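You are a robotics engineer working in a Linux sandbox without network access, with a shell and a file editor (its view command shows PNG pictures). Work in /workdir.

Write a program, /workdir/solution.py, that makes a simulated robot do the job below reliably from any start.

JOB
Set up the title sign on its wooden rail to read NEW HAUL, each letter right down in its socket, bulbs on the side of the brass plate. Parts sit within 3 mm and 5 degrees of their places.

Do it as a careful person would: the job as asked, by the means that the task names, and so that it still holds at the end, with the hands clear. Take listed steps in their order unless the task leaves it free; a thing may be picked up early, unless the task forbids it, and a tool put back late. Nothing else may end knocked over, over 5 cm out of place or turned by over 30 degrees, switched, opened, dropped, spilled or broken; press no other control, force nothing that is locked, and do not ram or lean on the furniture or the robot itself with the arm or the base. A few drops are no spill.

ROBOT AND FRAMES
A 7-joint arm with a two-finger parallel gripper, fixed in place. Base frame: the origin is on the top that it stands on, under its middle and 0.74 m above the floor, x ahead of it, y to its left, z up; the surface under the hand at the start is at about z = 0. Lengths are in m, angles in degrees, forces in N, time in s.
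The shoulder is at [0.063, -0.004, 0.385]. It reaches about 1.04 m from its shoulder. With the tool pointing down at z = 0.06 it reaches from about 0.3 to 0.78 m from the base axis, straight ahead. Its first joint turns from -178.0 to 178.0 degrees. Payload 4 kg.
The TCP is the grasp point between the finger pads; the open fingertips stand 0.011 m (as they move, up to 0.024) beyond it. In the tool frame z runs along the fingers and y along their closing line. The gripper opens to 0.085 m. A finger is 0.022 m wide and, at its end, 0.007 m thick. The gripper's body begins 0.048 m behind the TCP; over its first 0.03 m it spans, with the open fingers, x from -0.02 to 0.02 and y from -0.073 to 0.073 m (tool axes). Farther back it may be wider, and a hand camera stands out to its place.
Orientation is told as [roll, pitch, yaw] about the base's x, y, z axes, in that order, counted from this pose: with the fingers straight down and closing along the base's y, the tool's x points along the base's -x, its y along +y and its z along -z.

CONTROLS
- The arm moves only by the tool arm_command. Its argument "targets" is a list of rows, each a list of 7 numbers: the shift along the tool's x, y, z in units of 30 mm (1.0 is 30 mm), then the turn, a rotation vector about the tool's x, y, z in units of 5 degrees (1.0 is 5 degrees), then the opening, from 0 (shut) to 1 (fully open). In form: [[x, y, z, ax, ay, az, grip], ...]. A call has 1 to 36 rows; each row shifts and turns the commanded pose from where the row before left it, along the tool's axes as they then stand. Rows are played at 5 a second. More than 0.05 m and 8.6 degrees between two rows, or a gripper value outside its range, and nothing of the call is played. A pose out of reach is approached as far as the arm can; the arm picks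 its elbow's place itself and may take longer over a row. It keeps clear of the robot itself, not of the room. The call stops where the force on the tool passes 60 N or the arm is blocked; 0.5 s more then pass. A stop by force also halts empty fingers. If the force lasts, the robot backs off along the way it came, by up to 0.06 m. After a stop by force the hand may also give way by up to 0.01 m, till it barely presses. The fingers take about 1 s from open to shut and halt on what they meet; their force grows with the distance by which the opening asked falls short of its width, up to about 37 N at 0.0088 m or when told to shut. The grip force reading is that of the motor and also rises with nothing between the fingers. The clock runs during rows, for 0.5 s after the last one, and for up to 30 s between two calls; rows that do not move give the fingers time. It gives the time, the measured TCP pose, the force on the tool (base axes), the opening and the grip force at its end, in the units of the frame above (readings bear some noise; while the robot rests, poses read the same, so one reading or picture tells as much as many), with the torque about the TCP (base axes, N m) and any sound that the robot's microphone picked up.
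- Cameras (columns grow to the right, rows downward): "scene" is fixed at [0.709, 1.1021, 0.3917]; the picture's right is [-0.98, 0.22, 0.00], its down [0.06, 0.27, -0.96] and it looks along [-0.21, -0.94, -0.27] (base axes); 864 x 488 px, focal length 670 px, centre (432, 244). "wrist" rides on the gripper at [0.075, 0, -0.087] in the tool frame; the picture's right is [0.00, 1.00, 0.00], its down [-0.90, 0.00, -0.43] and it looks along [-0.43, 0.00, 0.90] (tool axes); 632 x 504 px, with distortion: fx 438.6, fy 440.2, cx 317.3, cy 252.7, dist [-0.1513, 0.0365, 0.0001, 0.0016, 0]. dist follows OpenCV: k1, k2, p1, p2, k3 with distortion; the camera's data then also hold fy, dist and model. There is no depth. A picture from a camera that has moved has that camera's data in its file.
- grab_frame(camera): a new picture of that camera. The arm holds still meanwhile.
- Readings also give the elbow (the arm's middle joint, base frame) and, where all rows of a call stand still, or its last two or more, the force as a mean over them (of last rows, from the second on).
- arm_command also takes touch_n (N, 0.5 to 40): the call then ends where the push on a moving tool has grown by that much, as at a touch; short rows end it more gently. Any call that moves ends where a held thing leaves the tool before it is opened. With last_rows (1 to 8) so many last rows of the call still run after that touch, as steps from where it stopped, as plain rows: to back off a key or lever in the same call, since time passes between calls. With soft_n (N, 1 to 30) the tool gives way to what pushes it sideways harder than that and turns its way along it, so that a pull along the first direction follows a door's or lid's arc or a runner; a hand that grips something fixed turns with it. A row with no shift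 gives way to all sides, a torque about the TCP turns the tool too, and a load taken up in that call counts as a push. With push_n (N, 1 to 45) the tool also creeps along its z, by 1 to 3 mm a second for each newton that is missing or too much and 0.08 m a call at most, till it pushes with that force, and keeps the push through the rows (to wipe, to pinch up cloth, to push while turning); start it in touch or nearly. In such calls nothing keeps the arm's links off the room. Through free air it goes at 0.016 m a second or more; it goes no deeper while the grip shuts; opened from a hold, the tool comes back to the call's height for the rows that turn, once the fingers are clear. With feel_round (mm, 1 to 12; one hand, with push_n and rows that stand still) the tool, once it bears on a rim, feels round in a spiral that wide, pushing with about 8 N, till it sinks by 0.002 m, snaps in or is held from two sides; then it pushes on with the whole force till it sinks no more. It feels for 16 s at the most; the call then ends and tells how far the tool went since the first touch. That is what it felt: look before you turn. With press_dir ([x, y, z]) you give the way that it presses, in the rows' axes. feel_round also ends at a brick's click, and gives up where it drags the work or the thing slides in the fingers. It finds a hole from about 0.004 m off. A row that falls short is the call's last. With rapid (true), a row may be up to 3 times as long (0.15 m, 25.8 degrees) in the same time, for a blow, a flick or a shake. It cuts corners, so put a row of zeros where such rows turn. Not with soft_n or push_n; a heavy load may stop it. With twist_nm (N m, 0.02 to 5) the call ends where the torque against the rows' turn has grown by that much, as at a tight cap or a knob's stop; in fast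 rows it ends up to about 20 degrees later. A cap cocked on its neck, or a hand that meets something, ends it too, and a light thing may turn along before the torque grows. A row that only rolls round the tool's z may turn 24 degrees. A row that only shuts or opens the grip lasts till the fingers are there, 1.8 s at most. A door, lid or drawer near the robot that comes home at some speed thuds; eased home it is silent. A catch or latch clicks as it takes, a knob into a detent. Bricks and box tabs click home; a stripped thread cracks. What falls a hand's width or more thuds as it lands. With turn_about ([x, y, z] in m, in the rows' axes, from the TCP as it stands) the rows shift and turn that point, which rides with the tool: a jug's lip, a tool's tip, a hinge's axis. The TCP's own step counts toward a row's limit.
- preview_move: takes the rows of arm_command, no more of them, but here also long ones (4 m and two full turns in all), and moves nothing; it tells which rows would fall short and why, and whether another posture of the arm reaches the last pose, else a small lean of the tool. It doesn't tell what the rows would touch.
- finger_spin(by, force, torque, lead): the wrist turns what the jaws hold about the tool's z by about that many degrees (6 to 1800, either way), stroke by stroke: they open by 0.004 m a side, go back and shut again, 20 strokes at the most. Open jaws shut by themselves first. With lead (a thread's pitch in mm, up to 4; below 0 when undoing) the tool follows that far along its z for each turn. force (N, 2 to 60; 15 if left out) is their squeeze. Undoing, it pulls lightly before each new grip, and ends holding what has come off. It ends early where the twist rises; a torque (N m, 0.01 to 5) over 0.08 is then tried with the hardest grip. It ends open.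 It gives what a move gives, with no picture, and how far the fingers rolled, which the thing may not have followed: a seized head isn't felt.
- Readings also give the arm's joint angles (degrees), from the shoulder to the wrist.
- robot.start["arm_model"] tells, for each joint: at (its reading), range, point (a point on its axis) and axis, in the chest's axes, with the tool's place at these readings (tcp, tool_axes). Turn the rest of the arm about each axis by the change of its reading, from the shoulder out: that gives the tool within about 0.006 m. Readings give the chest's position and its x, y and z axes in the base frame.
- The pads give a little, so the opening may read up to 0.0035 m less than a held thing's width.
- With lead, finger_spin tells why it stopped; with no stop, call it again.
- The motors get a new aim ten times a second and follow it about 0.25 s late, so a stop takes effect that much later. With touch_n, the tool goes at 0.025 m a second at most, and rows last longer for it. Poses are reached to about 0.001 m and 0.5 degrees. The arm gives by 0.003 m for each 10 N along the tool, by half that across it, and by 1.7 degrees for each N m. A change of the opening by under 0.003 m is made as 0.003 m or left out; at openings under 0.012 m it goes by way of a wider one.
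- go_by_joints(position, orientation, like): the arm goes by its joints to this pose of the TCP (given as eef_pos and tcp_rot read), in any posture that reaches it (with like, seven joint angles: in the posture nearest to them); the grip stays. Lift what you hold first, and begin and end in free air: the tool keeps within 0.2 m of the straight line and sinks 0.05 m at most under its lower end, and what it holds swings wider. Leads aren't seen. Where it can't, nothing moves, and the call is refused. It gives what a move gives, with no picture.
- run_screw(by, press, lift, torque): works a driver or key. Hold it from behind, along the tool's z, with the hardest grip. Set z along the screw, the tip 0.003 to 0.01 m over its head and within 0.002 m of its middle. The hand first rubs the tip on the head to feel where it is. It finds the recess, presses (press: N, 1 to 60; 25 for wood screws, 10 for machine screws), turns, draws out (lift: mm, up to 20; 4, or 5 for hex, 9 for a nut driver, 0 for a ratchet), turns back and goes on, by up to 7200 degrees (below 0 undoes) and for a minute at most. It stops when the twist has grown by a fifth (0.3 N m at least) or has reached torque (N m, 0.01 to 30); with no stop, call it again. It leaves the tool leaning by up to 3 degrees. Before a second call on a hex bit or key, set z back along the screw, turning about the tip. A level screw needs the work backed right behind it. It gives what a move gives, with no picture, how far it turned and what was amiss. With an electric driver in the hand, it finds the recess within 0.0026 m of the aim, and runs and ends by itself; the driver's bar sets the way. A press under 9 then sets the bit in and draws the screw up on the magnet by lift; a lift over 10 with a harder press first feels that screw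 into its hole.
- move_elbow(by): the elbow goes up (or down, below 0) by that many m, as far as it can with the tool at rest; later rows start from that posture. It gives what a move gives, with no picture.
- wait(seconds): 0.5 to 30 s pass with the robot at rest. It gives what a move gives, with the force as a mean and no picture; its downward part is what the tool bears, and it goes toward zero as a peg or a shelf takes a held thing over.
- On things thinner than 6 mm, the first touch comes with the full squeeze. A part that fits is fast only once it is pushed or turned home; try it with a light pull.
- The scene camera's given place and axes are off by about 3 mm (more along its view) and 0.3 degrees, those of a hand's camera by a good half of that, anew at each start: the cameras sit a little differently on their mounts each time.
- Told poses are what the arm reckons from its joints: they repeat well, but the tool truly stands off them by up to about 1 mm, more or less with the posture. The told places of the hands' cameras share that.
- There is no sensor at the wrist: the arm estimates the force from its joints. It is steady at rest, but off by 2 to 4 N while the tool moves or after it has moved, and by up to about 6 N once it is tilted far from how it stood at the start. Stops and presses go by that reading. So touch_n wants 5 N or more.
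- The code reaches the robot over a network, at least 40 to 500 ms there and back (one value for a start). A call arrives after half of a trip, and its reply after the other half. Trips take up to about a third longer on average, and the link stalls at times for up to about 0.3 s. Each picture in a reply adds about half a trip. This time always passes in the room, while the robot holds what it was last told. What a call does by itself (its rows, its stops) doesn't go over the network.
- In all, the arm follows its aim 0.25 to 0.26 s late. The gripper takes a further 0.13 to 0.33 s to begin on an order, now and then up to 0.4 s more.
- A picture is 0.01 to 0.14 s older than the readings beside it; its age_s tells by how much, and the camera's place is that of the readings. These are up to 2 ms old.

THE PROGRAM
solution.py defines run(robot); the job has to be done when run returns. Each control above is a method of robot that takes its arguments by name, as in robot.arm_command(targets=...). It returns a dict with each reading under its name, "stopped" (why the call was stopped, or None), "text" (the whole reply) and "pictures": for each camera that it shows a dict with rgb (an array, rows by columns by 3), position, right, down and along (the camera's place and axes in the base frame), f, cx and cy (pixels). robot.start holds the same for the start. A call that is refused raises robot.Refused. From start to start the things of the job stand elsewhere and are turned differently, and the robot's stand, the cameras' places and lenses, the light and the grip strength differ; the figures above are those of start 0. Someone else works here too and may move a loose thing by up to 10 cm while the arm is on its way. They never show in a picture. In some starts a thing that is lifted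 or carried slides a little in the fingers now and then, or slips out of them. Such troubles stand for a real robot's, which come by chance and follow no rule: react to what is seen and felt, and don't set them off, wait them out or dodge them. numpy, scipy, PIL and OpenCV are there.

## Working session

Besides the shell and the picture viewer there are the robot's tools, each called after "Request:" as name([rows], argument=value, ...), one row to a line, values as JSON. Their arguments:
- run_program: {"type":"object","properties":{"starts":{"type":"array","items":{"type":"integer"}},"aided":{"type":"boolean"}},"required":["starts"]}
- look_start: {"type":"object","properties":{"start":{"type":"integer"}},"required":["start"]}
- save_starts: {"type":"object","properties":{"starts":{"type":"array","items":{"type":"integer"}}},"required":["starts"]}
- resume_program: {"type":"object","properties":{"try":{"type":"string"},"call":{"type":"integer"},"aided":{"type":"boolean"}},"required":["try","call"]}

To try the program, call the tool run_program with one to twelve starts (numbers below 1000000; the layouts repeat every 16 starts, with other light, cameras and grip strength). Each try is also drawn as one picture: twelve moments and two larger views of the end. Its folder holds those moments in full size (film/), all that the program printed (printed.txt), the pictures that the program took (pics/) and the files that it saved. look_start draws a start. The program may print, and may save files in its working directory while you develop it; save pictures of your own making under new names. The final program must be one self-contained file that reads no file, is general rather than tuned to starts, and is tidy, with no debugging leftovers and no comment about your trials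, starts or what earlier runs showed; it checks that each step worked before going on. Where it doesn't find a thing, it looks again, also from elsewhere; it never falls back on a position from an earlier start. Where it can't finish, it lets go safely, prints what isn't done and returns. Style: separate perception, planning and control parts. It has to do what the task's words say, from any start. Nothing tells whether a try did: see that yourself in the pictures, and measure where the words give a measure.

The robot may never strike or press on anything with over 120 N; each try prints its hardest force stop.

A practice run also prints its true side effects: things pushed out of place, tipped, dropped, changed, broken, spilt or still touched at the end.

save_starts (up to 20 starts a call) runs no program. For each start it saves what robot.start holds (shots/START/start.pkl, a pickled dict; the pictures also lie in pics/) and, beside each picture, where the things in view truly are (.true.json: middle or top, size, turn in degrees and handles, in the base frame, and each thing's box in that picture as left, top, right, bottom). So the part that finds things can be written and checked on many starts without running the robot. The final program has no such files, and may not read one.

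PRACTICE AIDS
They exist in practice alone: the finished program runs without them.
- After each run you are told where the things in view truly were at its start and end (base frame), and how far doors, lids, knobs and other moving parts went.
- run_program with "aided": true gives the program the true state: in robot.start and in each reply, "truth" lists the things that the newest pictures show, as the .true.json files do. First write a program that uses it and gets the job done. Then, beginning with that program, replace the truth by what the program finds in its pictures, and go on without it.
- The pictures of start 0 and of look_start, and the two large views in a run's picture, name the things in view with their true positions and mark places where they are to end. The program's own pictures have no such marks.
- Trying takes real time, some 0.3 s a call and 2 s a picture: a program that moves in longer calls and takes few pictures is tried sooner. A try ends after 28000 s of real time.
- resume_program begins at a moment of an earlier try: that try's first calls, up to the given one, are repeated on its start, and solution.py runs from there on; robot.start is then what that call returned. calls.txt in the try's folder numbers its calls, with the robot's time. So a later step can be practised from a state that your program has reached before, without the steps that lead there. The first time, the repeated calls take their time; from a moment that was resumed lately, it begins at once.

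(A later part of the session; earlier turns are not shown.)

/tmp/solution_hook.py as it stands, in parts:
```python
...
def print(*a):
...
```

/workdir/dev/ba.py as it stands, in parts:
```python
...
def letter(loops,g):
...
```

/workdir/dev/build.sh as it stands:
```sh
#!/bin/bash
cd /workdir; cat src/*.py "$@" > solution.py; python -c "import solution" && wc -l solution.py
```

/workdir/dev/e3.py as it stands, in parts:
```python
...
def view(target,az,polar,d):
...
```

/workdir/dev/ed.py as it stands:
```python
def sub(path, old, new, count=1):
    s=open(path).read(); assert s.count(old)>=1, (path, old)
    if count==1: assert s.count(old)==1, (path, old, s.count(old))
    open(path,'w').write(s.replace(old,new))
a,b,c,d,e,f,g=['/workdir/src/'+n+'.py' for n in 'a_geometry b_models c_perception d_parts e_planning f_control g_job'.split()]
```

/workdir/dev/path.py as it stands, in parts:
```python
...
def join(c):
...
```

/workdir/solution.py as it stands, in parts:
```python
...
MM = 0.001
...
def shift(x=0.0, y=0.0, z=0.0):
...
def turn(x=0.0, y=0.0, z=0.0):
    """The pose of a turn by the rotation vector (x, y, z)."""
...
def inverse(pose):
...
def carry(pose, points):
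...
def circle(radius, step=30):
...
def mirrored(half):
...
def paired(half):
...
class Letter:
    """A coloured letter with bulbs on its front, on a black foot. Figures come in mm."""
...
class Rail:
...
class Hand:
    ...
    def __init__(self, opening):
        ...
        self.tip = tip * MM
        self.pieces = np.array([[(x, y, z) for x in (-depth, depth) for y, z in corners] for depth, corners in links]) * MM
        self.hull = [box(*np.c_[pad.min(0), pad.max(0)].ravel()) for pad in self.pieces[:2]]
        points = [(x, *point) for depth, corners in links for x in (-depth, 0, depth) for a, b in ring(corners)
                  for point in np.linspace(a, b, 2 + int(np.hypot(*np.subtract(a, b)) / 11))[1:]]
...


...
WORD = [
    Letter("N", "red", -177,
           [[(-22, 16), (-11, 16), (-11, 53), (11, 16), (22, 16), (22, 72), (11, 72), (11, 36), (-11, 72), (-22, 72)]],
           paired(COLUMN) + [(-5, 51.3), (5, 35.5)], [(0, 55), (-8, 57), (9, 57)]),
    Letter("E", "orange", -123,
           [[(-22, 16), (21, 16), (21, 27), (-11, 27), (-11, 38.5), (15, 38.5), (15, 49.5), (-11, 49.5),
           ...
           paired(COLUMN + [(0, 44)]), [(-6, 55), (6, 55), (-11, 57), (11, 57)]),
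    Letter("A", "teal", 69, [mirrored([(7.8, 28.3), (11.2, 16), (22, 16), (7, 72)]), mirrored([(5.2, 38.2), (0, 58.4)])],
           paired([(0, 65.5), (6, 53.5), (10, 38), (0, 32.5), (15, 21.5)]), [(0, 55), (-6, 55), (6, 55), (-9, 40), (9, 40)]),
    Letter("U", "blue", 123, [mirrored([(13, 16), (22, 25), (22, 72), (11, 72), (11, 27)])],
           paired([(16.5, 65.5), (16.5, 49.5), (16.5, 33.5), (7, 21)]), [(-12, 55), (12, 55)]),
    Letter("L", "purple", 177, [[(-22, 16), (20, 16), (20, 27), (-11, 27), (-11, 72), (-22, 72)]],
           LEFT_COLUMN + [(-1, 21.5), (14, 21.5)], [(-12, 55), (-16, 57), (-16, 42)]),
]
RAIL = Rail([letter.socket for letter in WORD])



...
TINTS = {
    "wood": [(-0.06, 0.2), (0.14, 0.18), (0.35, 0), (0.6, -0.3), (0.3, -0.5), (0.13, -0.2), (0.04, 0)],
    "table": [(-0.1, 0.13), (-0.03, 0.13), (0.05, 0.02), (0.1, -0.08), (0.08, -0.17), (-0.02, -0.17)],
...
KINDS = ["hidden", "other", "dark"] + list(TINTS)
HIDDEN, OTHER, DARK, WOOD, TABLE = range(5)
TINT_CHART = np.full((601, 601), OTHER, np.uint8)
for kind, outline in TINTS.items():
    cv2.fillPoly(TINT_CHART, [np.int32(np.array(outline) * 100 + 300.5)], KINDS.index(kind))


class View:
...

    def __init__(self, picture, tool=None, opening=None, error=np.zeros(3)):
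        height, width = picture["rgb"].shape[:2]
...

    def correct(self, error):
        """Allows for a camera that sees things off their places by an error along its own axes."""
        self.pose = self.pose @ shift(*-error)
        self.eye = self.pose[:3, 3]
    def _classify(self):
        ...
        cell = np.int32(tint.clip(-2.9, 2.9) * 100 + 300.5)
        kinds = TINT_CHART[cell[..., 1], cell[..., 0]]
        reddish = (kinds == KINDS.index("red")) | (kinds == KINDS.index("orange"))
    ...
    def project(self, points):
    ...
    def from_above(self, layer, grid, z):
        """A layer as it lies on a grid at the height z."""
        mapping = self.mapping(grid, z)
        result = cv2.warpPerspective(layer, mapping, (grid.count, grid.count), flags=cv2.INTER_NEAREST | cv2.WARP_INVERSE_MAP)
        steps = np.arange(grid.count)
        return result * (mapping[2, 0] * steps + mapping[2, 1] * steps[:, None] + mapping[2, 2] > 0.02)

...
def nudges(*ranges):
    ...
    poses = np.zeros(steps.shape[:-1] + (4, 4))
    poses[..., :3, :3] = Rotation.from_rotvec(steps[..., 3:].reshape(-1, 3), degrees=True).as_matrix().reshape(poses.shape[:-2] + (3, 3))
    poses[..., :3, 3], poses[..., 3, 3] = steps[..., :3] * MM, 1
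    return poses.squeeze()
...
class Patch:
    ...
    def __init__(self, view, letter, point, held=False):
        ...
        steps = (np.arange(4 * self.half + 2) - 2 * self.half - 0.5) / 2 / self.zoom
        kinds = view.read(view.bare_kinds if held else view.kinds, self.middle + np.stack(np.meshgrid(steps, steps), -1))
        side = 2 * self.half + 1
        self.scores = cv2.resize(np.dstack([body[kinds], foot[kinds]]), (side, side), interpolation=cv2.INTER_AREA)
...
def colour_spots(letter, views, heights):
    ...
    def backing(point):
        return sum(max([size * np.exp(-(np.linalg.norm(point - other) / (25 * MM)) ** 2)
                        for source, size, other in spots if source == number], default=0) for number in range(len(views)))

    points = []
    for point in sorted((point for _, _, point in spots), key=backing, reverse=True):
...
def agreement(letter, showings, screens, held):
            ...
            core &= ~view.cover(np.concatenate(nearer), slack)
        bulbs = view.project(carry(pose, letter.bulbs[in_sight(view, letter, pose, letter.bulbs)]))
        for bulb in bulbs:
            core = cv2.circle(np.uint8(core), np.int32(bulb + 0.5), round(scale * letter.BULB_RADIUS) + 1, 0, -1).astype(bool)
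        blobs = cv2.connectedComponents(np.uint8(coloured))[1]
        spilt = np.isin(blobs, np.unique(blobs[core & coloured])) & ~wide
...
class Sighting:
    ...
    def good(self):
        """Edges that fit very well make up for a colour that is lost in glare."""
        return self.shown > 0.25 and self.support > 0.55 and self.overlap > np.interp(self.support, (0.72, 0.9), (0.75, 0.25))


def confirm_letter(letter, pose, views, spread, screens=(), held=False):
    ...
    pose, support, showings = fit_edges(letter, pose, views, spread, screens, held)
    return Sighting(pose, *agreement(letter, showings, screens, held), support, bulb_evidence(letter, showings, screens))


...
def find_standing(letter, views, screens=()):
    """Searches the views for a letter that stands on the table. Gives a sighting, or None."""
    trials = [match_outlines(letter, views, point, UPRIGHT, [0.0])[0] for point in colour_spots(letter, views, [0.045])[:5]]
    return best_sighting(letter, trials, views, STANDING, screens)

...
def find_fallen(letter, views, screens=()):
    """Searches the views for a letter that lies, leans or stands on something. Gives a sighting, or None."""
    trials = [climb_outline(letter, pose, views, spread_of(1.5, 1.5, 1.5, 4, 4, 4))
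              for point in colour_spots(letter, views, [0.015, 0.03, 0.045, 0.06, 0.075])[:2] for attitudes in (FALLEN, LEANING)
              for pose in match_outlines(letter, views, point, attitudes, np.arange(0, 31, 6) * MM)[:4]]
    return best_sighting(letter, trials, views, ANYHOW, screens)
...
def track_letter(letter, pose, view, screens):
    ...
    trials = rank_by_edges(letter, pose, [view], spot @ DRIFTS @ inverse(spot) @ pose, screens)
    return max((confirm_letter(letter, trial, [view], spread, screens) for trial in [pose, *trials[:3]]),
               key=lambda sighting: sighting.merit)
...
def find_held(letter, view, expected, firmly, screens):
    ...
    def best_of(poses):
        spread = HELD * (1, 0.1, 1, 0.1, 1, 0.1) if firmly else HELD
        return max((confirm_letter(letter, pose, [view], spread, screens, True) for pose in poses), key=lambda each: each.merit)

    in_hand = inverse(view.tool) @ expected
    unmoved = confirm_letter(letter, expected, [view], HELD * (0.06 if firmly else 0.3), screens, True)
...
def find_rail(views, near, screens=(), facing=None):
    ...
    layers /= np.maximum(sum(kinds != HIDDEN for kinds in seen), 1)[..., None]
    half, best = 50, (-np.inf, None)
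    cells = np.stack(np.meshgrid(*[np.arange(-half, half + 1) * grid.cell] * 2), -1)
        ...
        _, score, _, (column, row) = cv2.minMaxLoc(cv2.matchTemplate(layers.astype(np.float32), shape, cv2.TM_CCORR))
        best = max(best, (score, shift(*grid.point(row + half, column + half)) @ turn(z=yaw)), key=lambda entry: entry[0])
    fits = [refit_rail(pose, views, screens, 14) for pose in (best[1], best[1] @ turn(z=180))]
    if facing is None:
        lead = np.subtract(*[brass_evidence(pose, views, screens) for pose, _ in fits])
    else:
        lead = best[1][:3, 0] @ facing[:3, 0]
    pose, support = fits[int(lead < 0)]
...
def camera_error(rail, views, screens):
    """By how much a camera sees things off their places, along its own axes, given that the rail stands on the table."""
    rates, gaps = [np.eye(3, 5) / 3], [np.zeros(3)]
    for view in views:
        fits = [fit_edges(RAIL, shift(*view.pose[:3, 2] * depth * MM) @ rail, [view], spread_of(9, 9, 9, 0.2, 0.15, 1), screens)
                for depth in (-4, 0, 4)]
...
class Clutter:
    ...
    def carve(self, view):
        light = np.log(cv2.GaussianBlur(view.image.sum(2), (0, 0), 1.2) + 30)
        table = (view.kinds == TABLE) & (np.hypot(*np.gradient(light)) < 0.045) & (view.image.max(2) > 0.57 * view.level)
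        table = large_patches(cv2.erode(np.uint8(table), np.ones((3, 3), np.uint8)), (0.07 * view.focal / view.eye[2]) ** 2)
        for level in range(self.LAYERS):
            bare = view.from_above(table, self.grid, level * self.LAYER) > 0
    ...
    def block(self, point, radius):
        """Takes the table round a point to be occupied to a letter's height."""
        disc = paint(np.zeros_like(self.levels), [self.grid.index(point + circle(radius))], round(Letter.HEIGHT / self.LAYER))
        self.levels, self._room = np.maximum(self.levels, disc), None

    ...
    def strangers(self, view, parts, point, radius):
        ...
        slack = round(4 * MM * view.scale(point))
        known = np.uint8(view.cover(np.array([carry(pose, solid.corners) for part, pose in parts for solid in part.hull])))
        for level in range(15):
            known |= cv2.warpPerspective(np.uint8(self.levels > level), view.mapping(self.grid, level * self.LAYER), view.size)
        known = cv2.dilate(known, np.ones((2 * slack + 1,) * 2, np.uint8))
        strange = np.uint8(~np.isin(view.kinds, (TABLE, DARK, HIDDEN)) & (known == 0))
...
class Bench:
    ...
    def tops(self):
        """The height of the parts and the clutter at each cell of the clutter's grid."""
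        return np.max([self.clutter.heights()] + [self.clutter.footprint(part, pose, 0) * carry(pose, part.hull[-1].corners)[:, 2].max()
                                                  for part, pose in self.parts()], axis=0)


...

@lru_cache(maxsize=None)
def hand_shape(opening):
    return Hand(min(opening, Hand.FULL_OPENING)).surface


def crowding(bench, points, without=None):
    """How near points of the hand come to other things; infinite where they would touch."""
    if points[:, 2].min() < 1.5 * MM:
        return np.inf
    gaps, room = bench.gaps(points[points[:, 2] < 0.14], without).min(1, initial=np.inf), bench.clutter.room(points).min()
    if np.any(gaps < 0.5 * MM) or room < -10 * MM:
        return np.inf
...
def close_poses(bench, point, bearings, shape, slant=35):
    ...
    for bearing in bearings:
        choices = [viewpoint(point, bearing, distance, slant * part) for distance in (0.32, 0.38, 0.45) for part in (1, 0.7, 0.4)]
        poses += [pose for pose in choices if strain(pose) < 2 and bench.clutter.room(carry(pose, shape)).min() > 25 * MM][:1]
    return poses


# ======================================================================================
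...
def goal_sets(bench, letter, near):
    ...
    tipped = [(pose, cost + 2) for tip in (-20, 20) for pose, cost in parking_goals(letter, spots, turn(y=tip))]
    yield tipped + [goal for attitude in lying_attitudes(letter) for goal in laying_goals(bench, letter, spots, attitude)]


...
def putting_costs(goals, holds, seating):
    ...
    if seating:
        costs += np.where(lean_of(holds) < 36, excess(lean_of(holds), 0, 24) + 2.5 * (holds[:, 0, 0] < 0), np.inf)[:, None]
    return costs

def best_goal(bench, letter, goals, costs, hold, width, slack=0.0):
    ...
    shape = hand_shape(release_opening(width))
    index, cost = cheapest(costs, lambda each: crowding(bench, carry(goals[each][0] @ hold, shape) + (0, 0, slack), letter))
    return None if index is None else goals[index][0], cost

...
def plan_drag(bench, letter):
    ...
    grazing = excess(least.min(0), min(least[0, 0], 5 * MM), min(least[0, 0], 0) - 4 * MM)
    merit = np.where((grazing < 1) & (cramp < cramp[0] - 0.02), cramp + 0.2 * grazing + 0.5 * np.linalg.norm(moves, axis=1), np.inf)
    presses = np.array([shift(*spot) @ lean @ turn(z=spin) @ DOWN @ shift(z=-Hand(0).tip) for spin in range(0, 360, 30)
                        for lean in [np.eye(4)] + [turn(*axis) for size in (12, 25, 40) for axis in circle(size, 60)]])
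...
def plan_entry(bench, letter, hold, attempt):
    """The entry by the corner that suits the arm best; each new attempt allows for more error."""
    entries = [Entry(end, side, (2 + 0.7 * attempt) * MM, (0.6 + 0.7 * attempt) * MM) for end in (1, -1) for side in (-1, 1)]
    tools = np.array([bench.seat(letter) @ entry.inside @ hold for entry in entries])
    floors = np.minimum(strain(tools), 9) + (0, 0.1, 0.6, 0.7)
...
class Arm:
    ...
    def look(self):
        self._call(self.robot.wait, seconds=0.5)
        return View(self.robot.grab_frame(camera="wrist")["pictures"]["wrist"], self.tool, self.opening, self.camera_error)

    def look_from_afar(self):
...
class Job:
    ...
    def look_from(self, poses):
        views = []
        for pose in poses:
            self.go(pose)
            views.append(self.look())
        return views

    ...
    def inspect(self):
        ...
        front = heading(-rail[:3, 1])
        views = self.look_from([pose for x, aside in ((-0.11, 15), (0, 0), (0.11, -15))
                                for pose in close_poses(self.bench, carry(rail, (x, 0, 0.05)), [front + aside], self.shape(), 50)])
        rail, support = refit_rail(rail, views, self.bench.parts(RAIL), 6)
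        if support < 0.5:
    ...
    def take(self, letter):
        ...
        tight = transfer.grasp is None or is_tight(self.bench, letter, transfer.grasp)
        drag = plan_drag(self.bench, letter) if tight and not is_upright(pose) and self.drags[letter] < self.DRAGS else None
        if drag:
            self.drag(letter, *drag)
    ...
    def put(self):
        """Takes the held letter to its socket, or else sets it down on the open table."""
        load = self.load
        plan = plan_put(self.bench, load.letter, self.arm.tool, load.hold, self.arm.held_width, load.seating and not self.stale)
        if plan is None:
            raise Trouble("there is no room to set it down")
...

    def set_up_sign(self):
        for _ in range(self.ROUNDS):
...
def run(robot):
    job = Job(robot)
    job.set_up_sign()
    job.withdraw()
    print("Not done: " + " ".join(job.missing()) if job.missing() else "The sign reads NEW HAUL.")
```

```bash
cd /workdir; rm -rf dev/src_pre_tidy; cp -r src dev/src_pre_tidy; cd dev && python - <<'E'
from ed import *
sub(b,'''        self.pieces = np.array([[(x, y, z) for x in (-depth, depth) for y, z in corners] for depth, corners in links]) * MM
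''','''        self.pieces = np.array([[(x, y, z) for x in (-depth, depth) for y, z in corners]
                                for depth, corners in links]) * MM
''')
sub(b,'''    Letter("A", "teal", 69, [mirrored([(7.8, 28.3), (11.2, 16), (22, 16), (7, 72)]), mirrored([(5.2, 38.2), (0, 58.4)])],
           paired([(0, 65.5), (6, 53.5), (10, 38), (0, 32.5), (15, 21.5)]), [(0, 55), (-6, 55), (6, 55), (-9, 40), (9, 40)]),
''','''    Letter("A", "teal", 69,
           [mirrored([(7.8, 28.3), (11.2, 16), (22, 16), (7, 72)]), mirrored([(5.2, 38.2), (0, 58.4)])],
           paired([(0, 65.5), (6, 53.5), (10, 38), (0, 32.5), (15, 21.5)]),
           [(0, 55), (-6, 55), (6, 55), (-9, 40), (9, 40)]),
''')
sub(b,'''RAIL = Rail([letter.socket for letter in WORD])

''','''RAIL = Rail([letter.socket for letter in WORD])
''')
sub(c,'''TINT_CHART = np.full((601, 601), OTHER, np.uint8)
for kind, outline in TINTS.items():
    cv2.fillPoly(TINT_CHART, [np.int32(np.array(outline) * 100 + 300.5)], KINDS.index(kind))
''','''

@lru_cache(maxsize=None)
def tint_chart():
    """The kind of thing that has each tint, from -3 to 3 in hundredths."""
    chart = np.full((601, 601), OTHER, np.uint8)
    for kind, outline in TINTS.items():
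        cv2.fillPoly(chart, [np.int32(np.array(outline) * 100 + 300.5)], KINDS.index(kind))
    return chart
''')
sub(c,'TINT_CHART[cell','tint_chart()[cell')
sub(c,'error=np.zeros(3)):','error=(0, 0, 0)):')
sub(c,'self.pose @ shift(*-error)','self.pose @ inverse(shift(*error))')
sub(c,'''        mapping = self.mapping(grid, z)
        result = cv2.warpPerspective(layer, mapping, (grid.count, grid.count), flags=cv2.INTER_NEAREST | cv2.WARP_INVERSE_MAP)
        steps = np.arange(grid.count)
''','''        mapping, steps = self.mapping(grid, z), np.arange(grid.count)
        result = cv2.warpPerspective(layer, mapping, (grid.count,) * 2, flags=cv2.INTER_NEAREST | cv2.WARP_INVERSE_MAP)
''')
sub(c,'''    poses[..., :3, :3] = Rotation.from_rotvec(steps[..., 3:].reshape(-1, 3), degrees=True).as_matrix().reshape(poses.shape[:-2] + (3, 3))
''','''    turns = Rotation.from_rotvec(steps[..., 3:].reshape(-1, 3), degrees=True)
    poses[..., :3, :3] = turns.as_matrix().reshape(poses.shape[:-2] + (3, 3))
''')
sub(d,'''        kinds = view.read(view.bare_kinds if held else view.kinds, self.middle + np.stack(np.meshgrid(steps, steps), -1))
''','''        pixels = self.middle + np.stack(np.meshgrid(steps, steps), -1)
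        kinds = view.read(view.bare_kinds if held else view.kinds, pixels)
''')
sub(d,'''                        for source, size, other in spots if source == number], default=0) for number in range(len(views)))
''','''                        for source, size, other in spots if source == number], default=0)
                   for number in range(len(views)))
''')
sub(d,'''        bulbs = view.project(carry(pose, letter.bulbs[in_sight(view, letter, pose, letter.bulbs)]))
        for bulb in bulbs:
            core = cv2.circle(np.uint8(core), np.int32(bulb + 0.5), round(scale * letter.BULB_RADIUS) + 1, 0, -1).astype(bool)
''','''        radius = round(scale * letter.BULB_RADIUS) + 1
        for bulb in view.project(carry(pose, letter.bulbs[in_sight(view, letter, pose, letter.bulbs)])):
            core = cv2.circle(np.uint8(core), np.int32(bulb + 0.5), radius, 0, -1).astype(bool)
''')
sub(d,'''        return self.shown > 0.25 and self.support > 0.55 and self.overlap > np.interp(self.support, (0.72, 0.9), (0.75, 0.25))
''','''        least_overlap = np.interp(self.support, (0.72, 0.9), (0.75, 0.25))
        return self.shown > 0.25 and self.support > 0.55 and self.overlap > least_overlap
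''')
sub(d,'''    return Sighting(pose, *agreement(letter, showings, screens, held), support, bulb_evidence(letter, showings, screens))
''','''    overlap, shown = agreement(letter, showings, screens, held)
    return Sighting(pose, overlap, shown, support, bulb_evidence(letter, showings, screens))
''')
sub(d,'''    trials = [match_outlines(letter, views, point, UPRIGHT, [0.0])[0] for point in colour_spots(letter, views, [0.045])[:5]]
''','''    points = colour_spots(letter, views, [0.045])[:5]
    trials = [match_outlines(letter, views, point, UPRIGHT, [0.0])[0] for point in points]
''')
sub(d,'''    trials = [climb_outline(letter, pose, views, spread_of(1.5, 1.5, 1.5, 4, 4, 4))
              for point in colour_spots(letter, views, [0.015, 0.03, 0.045, 0.06, 0.075])[:2] for attitudes in (FALLEN, LEANING)
''','''    points = colour_spots(letter, views, [0.015, 0.03, 0.045, 0.06, 0.075])[:2]
    trials = [climb_outline(letter, pose, views, spread_of(1.5, 1.5, 1.5, 4, 4, 4))
              for point in points for attitudes in (FALLEN, LEANING)
''')
sub(d,'''        return max((confirm_letter(letter, pose, [view], spread, screens, True) for pose in poses), key=lambda each: each.merit)
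''','''        return max((confirm_letter(letter, pose, [view], spread, screens, True) for pose in poses),
                   key=lambda sighting: sighting.merit)
''')
sub(d,'''        best = max(best, (score, shift(*grid.point(row + half, column + half)) @ turn(z=yaw)), key=lambda entry: entry[0])
    fits = [refit_rail(pose, views, screens, 14) for pose in (best[1], best[1] @ turn(z=180))]
''','''        if score > best_score:
            best_score, best = score, shift(*grid.point(row + half, column + half)) @ turn(z=yaw)
    fits = [refit_rail(pose, views, screens, 14) for pose in (best, best @ turn(z=180))]
''')
sub(d,'half, best = 50, (-np.inf, None)','half, best_score, best = 50, -np.inf, None')
sub(d,'lead = best[1][:3, 0] @ facing','lead = best[:3, 0] @ facing')
sub(d,'''    """By how much a camera sees things off their places, along its own axes, given that the rail stands on the table."""
    rates, gaps = [np.eye(3, 5) / 3], [np.zeros(3)]
''','''    """By how much a camera sees things off their places, along its own axes, given that the rail is on the table."""
    rates, gaps, spread = [np.eye(3, 5) / 3], [np.zeros(3)], spread_of(9, 9, 9, 0.2, 0.15, 1)
''')
sub(d,'[view], spread_of(9, 9, 9, 0.2, 0.15, 1), screens)','[view], spread, screens)')
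sub(d,'''        table = (view.kinds == TABLE) & (np.hypot(*np.gradient(light)) < 0.045) & (view.image.max(2) > 0.57 * view.level)
        table = large_patches(cv2.erode(np.uint8(table), np.ones((3, 3), np.uint8)), (0.07 * view.focal / view.eye[2]) ** 2)
''','''        even, lit = np.hypot(*np.gradient(light)) < 0.045, view.image.max(2) > 0.57 * view.level
        table = cv2.erode(np.uint8((view.kinds == TABLE) & even & lit), np.ones((3, 3), np.uint8))
        table = large_patches(table, (0.07 * view.focal / view.eye[2]) ** 2)
''')
sub(d,'''        disc = paint(np.zeros_like(self.levels), [self.grid.index(point + circle(radius))], round(Letter.HEIGHT / self.LAYER))
''','''        rim = self.grid.index(point + circle(radius))
        disc = paint(np.zeros_like(self.levels), [rim], round(Letter.HEIGHT / self.LAYER))
''')
sub(d,'''        known = np.uint8(view.cover(np.array([carry(pose, solid.corners) for part, pose in parts for solid in part.hull])))
        for level in range(15):
            known |= cv2.warpPerspective(np.uint8(self.levels > level), view.mapping(self.grid, level * self.LAYER), view.size)
''','''        hulls = np.array([carry(pose, solid.corners) for part, pose in parts for solid in part.hull])
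        known = np.uint8(view.cover(hulls))
        for level in range(15):
            mapping = view.mapping(self.grid, level * self.LAYER)
            known |= cv2.warpPerspective(np.uint8(self.levels > level), mapping, view.size)
''')
sub(d,'''        return np.max([self.clutter.heights()] + [self.clutter.footprint(part, pose, 0) * carry(pose, part.hull[-1].corners)[:, 2].max()
                                                  for part, pose in self.parts()], axis=0)
''','''        layers = [self.clutter.footprint(part, pose, 0) * carry(pose, part.hull[-1].corners)[:, 2].max()
                  for part, pose in self.parts()]
        return np.max([self.clutter.heights(), *layers], axis=0)
''')
sub(e,'''    gaps, room = bench.gaps(points[points[:, 2] < 0.14], without).min(1, initial=np.inf), bench.clutter.room(points).min()
''','''    gaps = bench.gaps(points[points[:, 2] < 0.14], without).min(1, initial=np.inf)
    room = bench.clutter.room(points).min()
''')
sub(e,'''        choices = [viewpoint(point, bearing, distance, slant * part) for distance in (0.32, 0.38, 0.45) for part in (1, 0.7, 0.4)]
        poses += [pose for pose in choices if strain(pose) < 2 and bench.clutter.room(carry(pose, shape)).min() > 25 * MM][:1]
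''','''        choices = [viewpoint(point, bearing, distance, slant * part)
                   for distance in (0.32, 0.38, 0.45) for part in (1, 0.7, 0.4)]
        poses += [pose for pose in choices
                  if strain(pose) < 2 and bench.clutter.room(carry(pose, shape)).min() > 25 * MM][:1]
''')
sub(e,'''    yield tipped + [goal for attitude in lying_attitudes(letter) for goal in laying_goals(bench, letter, spots, attitude)]
''','''    lying = [goal for attitude in lying_attitudes(letter) for goal in laying_goals(bench, letter, spots, attitude)]
    yield tipped + lying
''')
sub(e,'''        costs += np.where(lean_of(holds) < 36, excess(lean_of(holds), 0, 24) + 2.5 * (holds[:, 0, 0] < 0), np.inf)[:, None]
''','''        leans = lean_of(holds)
        costs += np.where(leans < 36, excess(leans, 0, 24) + 2.5 * (holds[:, 0, 0] < 0), np.inf)[:, None]
''')
sub(e,'''    index, cost = cheapest(costs, lambda each: crowding(bench, carry(goals[each][0] @ hold, shape) + (0, 0, slack), letter))
''','''    index, cost = cheapest(costs, lambda each: crowding(bench, carry(shift(z=slack) @ goals[each][0] @ hold, shape),
                                                        letter))
''')
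sub(e,'''    merit = np.where((grazing < 1) & (cramp < cramp[0] - 0.02), cramp + 0.2 * grazing + 0.5 * np.linalg.norm(moves, axis=1), np.inf)
''','''    helpful = (grazing < 1) & (cramp < cramp[0] - 0.02)
    merit = np.where(helpful, cramp + 0.2 * grazing + 0.5 * np.linalg.norm(moves, axis=1), np.inf)
''')
sub(e,'''    entries = [Entry(end, side, (2 + 0.7 * attempt) * MM, (0.6 + 0.7 * attempt) * MM) for end in (1, -1) for side in (-1, 1)]
''','''    allowance = 0.7 * attempt * MM
    entries = [Entry(end, side, 2 * MM + allowance, 0.6 * MM + allowance) for end in (1, -1) for side in (-1, 1)]
''')
sub(f,'''        return View(self.robot.grab_frame(camera="wrist")["pictures"]["wrist"], self.tool, self.opening, self.camera_error)
''','''        picture = self.robot.grab_frame(camera="wrist")["pictures"]["wrist"]
        return View(picture, self.tool, self.opening, self.camera_error)
''')
sub(g,'''        views = self.look_from([pose for x, aside in ((-0.11, 15), (0, 0), (0.11, -15))
                                for pose in close_poses(self.bench, carry(rail, (x, 0, 0.05)), [front + aside], self.shape(), 50)])
''','''        views = []
        for x, aside in ((-0.11, 15), (0, 0), (0.11, -15)):
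            point = carry(rail, (x, 0, 0.05))
            views += self.look_from(close_poses(self.bench, point, [front + aside], self.shape(), 50))
''')
sub(g,'''        drag = plan_drag(self.bench, letter) if tight and not is_upright(pose) and self.drags[letter] < self.DRAGS else None
''','''        stuck = tight and not is_upright(pose)
        drag = plan_drag(self.bench, letter) if stuck and self.drags[letter] < self.DRAGS else None
''')
sub(g,'''        load = self.load
        plan = plan_put(self.bench, load.letter, self.arm.tool, load.hold, self.arm.held_width, load.seating and not self.stale)
''','''        load, arm = self.load, self.arm
        plan = plan_put(self.bench, load.letter, arm.tool, load.hold, arm.held_width, load.seating and not self.stale)
''')
sub(g,'''    job.set_up_sign()
    job.withdraw()
    print("Not done: " + " ".join(job.missing()) if job.missing() else "The sign reads NEW HAUL.")
''','''    try:
        job.set_up_sign()
    finally:
        job.withdraw()
        print("Not done: " + " ".join(job.missing()) if job.missing() else "The sign reads NEW HAUL.")
''')
E
cd ..; dev/build.sh; awk 'length>120 {print NR": "length}' solution.py; python - <<'E'
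import re
s=open('/workdir/solution.py').read()
print('triple blanks',[s[:m.start()].count('\n') for m in re.finditer(r'\n{4,}',s)])
E
diff <(cat dev/src_pre_tidy/*.py) solution.py | grep -c '^[<>]'
```

```text
2008 solution.py
triple blanks []
145
```

```bash
cd /workdir/dev && python - <<'E'
from ed import *
sub(g,'''        print("Not done: " + " ".join(job.missing()) if job.missing() else "The sign reads NEW HAUL.")
''','''        print(job.report())
''')
sub(g,'''    def set_up_sign(self):''','''    def report(self):
        if self.missing():
            return "Not done: " + " ".join(self.missing())
        return "The sign reads NEW HAUL." if self.inspected else "Not done: the last check of the sign"

    def set_up_sign(self):''')
E
cd ..; dev/build.sh; cp -r src dev/src_final1; tail -60 solution.py
```

```text
2013 solution.py
        troubled, dead_ends = False, 0
        for _ in range(self.TRIES):
            try:
                if not self.load:
                    if self.stale:
                        self.survey()
                    if troubled or letter in self.unsure or letter not in self.bench.poses:
                        self.search(letter)
                        troubled = False
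                    if not self.is_set(letter):
                        self.take(letter)
                if self.load:
                    self.put()
            except Trouble as trouble:
                print(f"{letter.name}: {trouble}")
                self.stale = troubled = True
                dead_ends += isinstance(trouble, DeadEnd)
            if (self.is_set(letter) and not troubled) or dead_ends == self.DEAD_ENDS:
                return

    def missing(self):
        return [letter.name for letter in WORD if not self.is_set(letter)]

    def report(self):
        if self.missing():
            return "Not done: " + " ".join(self.missing())
        return "The sign reads NEW HAUL." if self.inspected else "Not done: the last check of the sign"

    def set_up_sign(self):
        for _ in range(self.ROUNDS):
            for letter in WORD:
                self.set_letter(letter)
            if RAIL not in self.bench.poses or (self.inspected and not self.missing()):
                return
            try:
                self.inspect()
            except Trouble as trouble:
                print(trouble)
                self.stale = True

    def withdraw(self):
        """Sets down what is still held, on the open table if that can be done, and takes the hand clear."""
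        with suppress(Trouble):
            if self.load:
                self.load.seating = False
                self.put()
        with suppress(Trouble):
            if self.load:
                self.arm.follow([shift(z=-self.arm.tool[2, 3]) @ self.arm.tool], SLOW, touch=6)
                self.arm.release()
            self.arm.rise(max(0.02, 0.25 - self.arm.tool[2, 3]))


def run(robot):
    job = Job(robot)
    try:
        job.set_up_sign()
    finally:
        job.withdraw()
        print(job.report())
```

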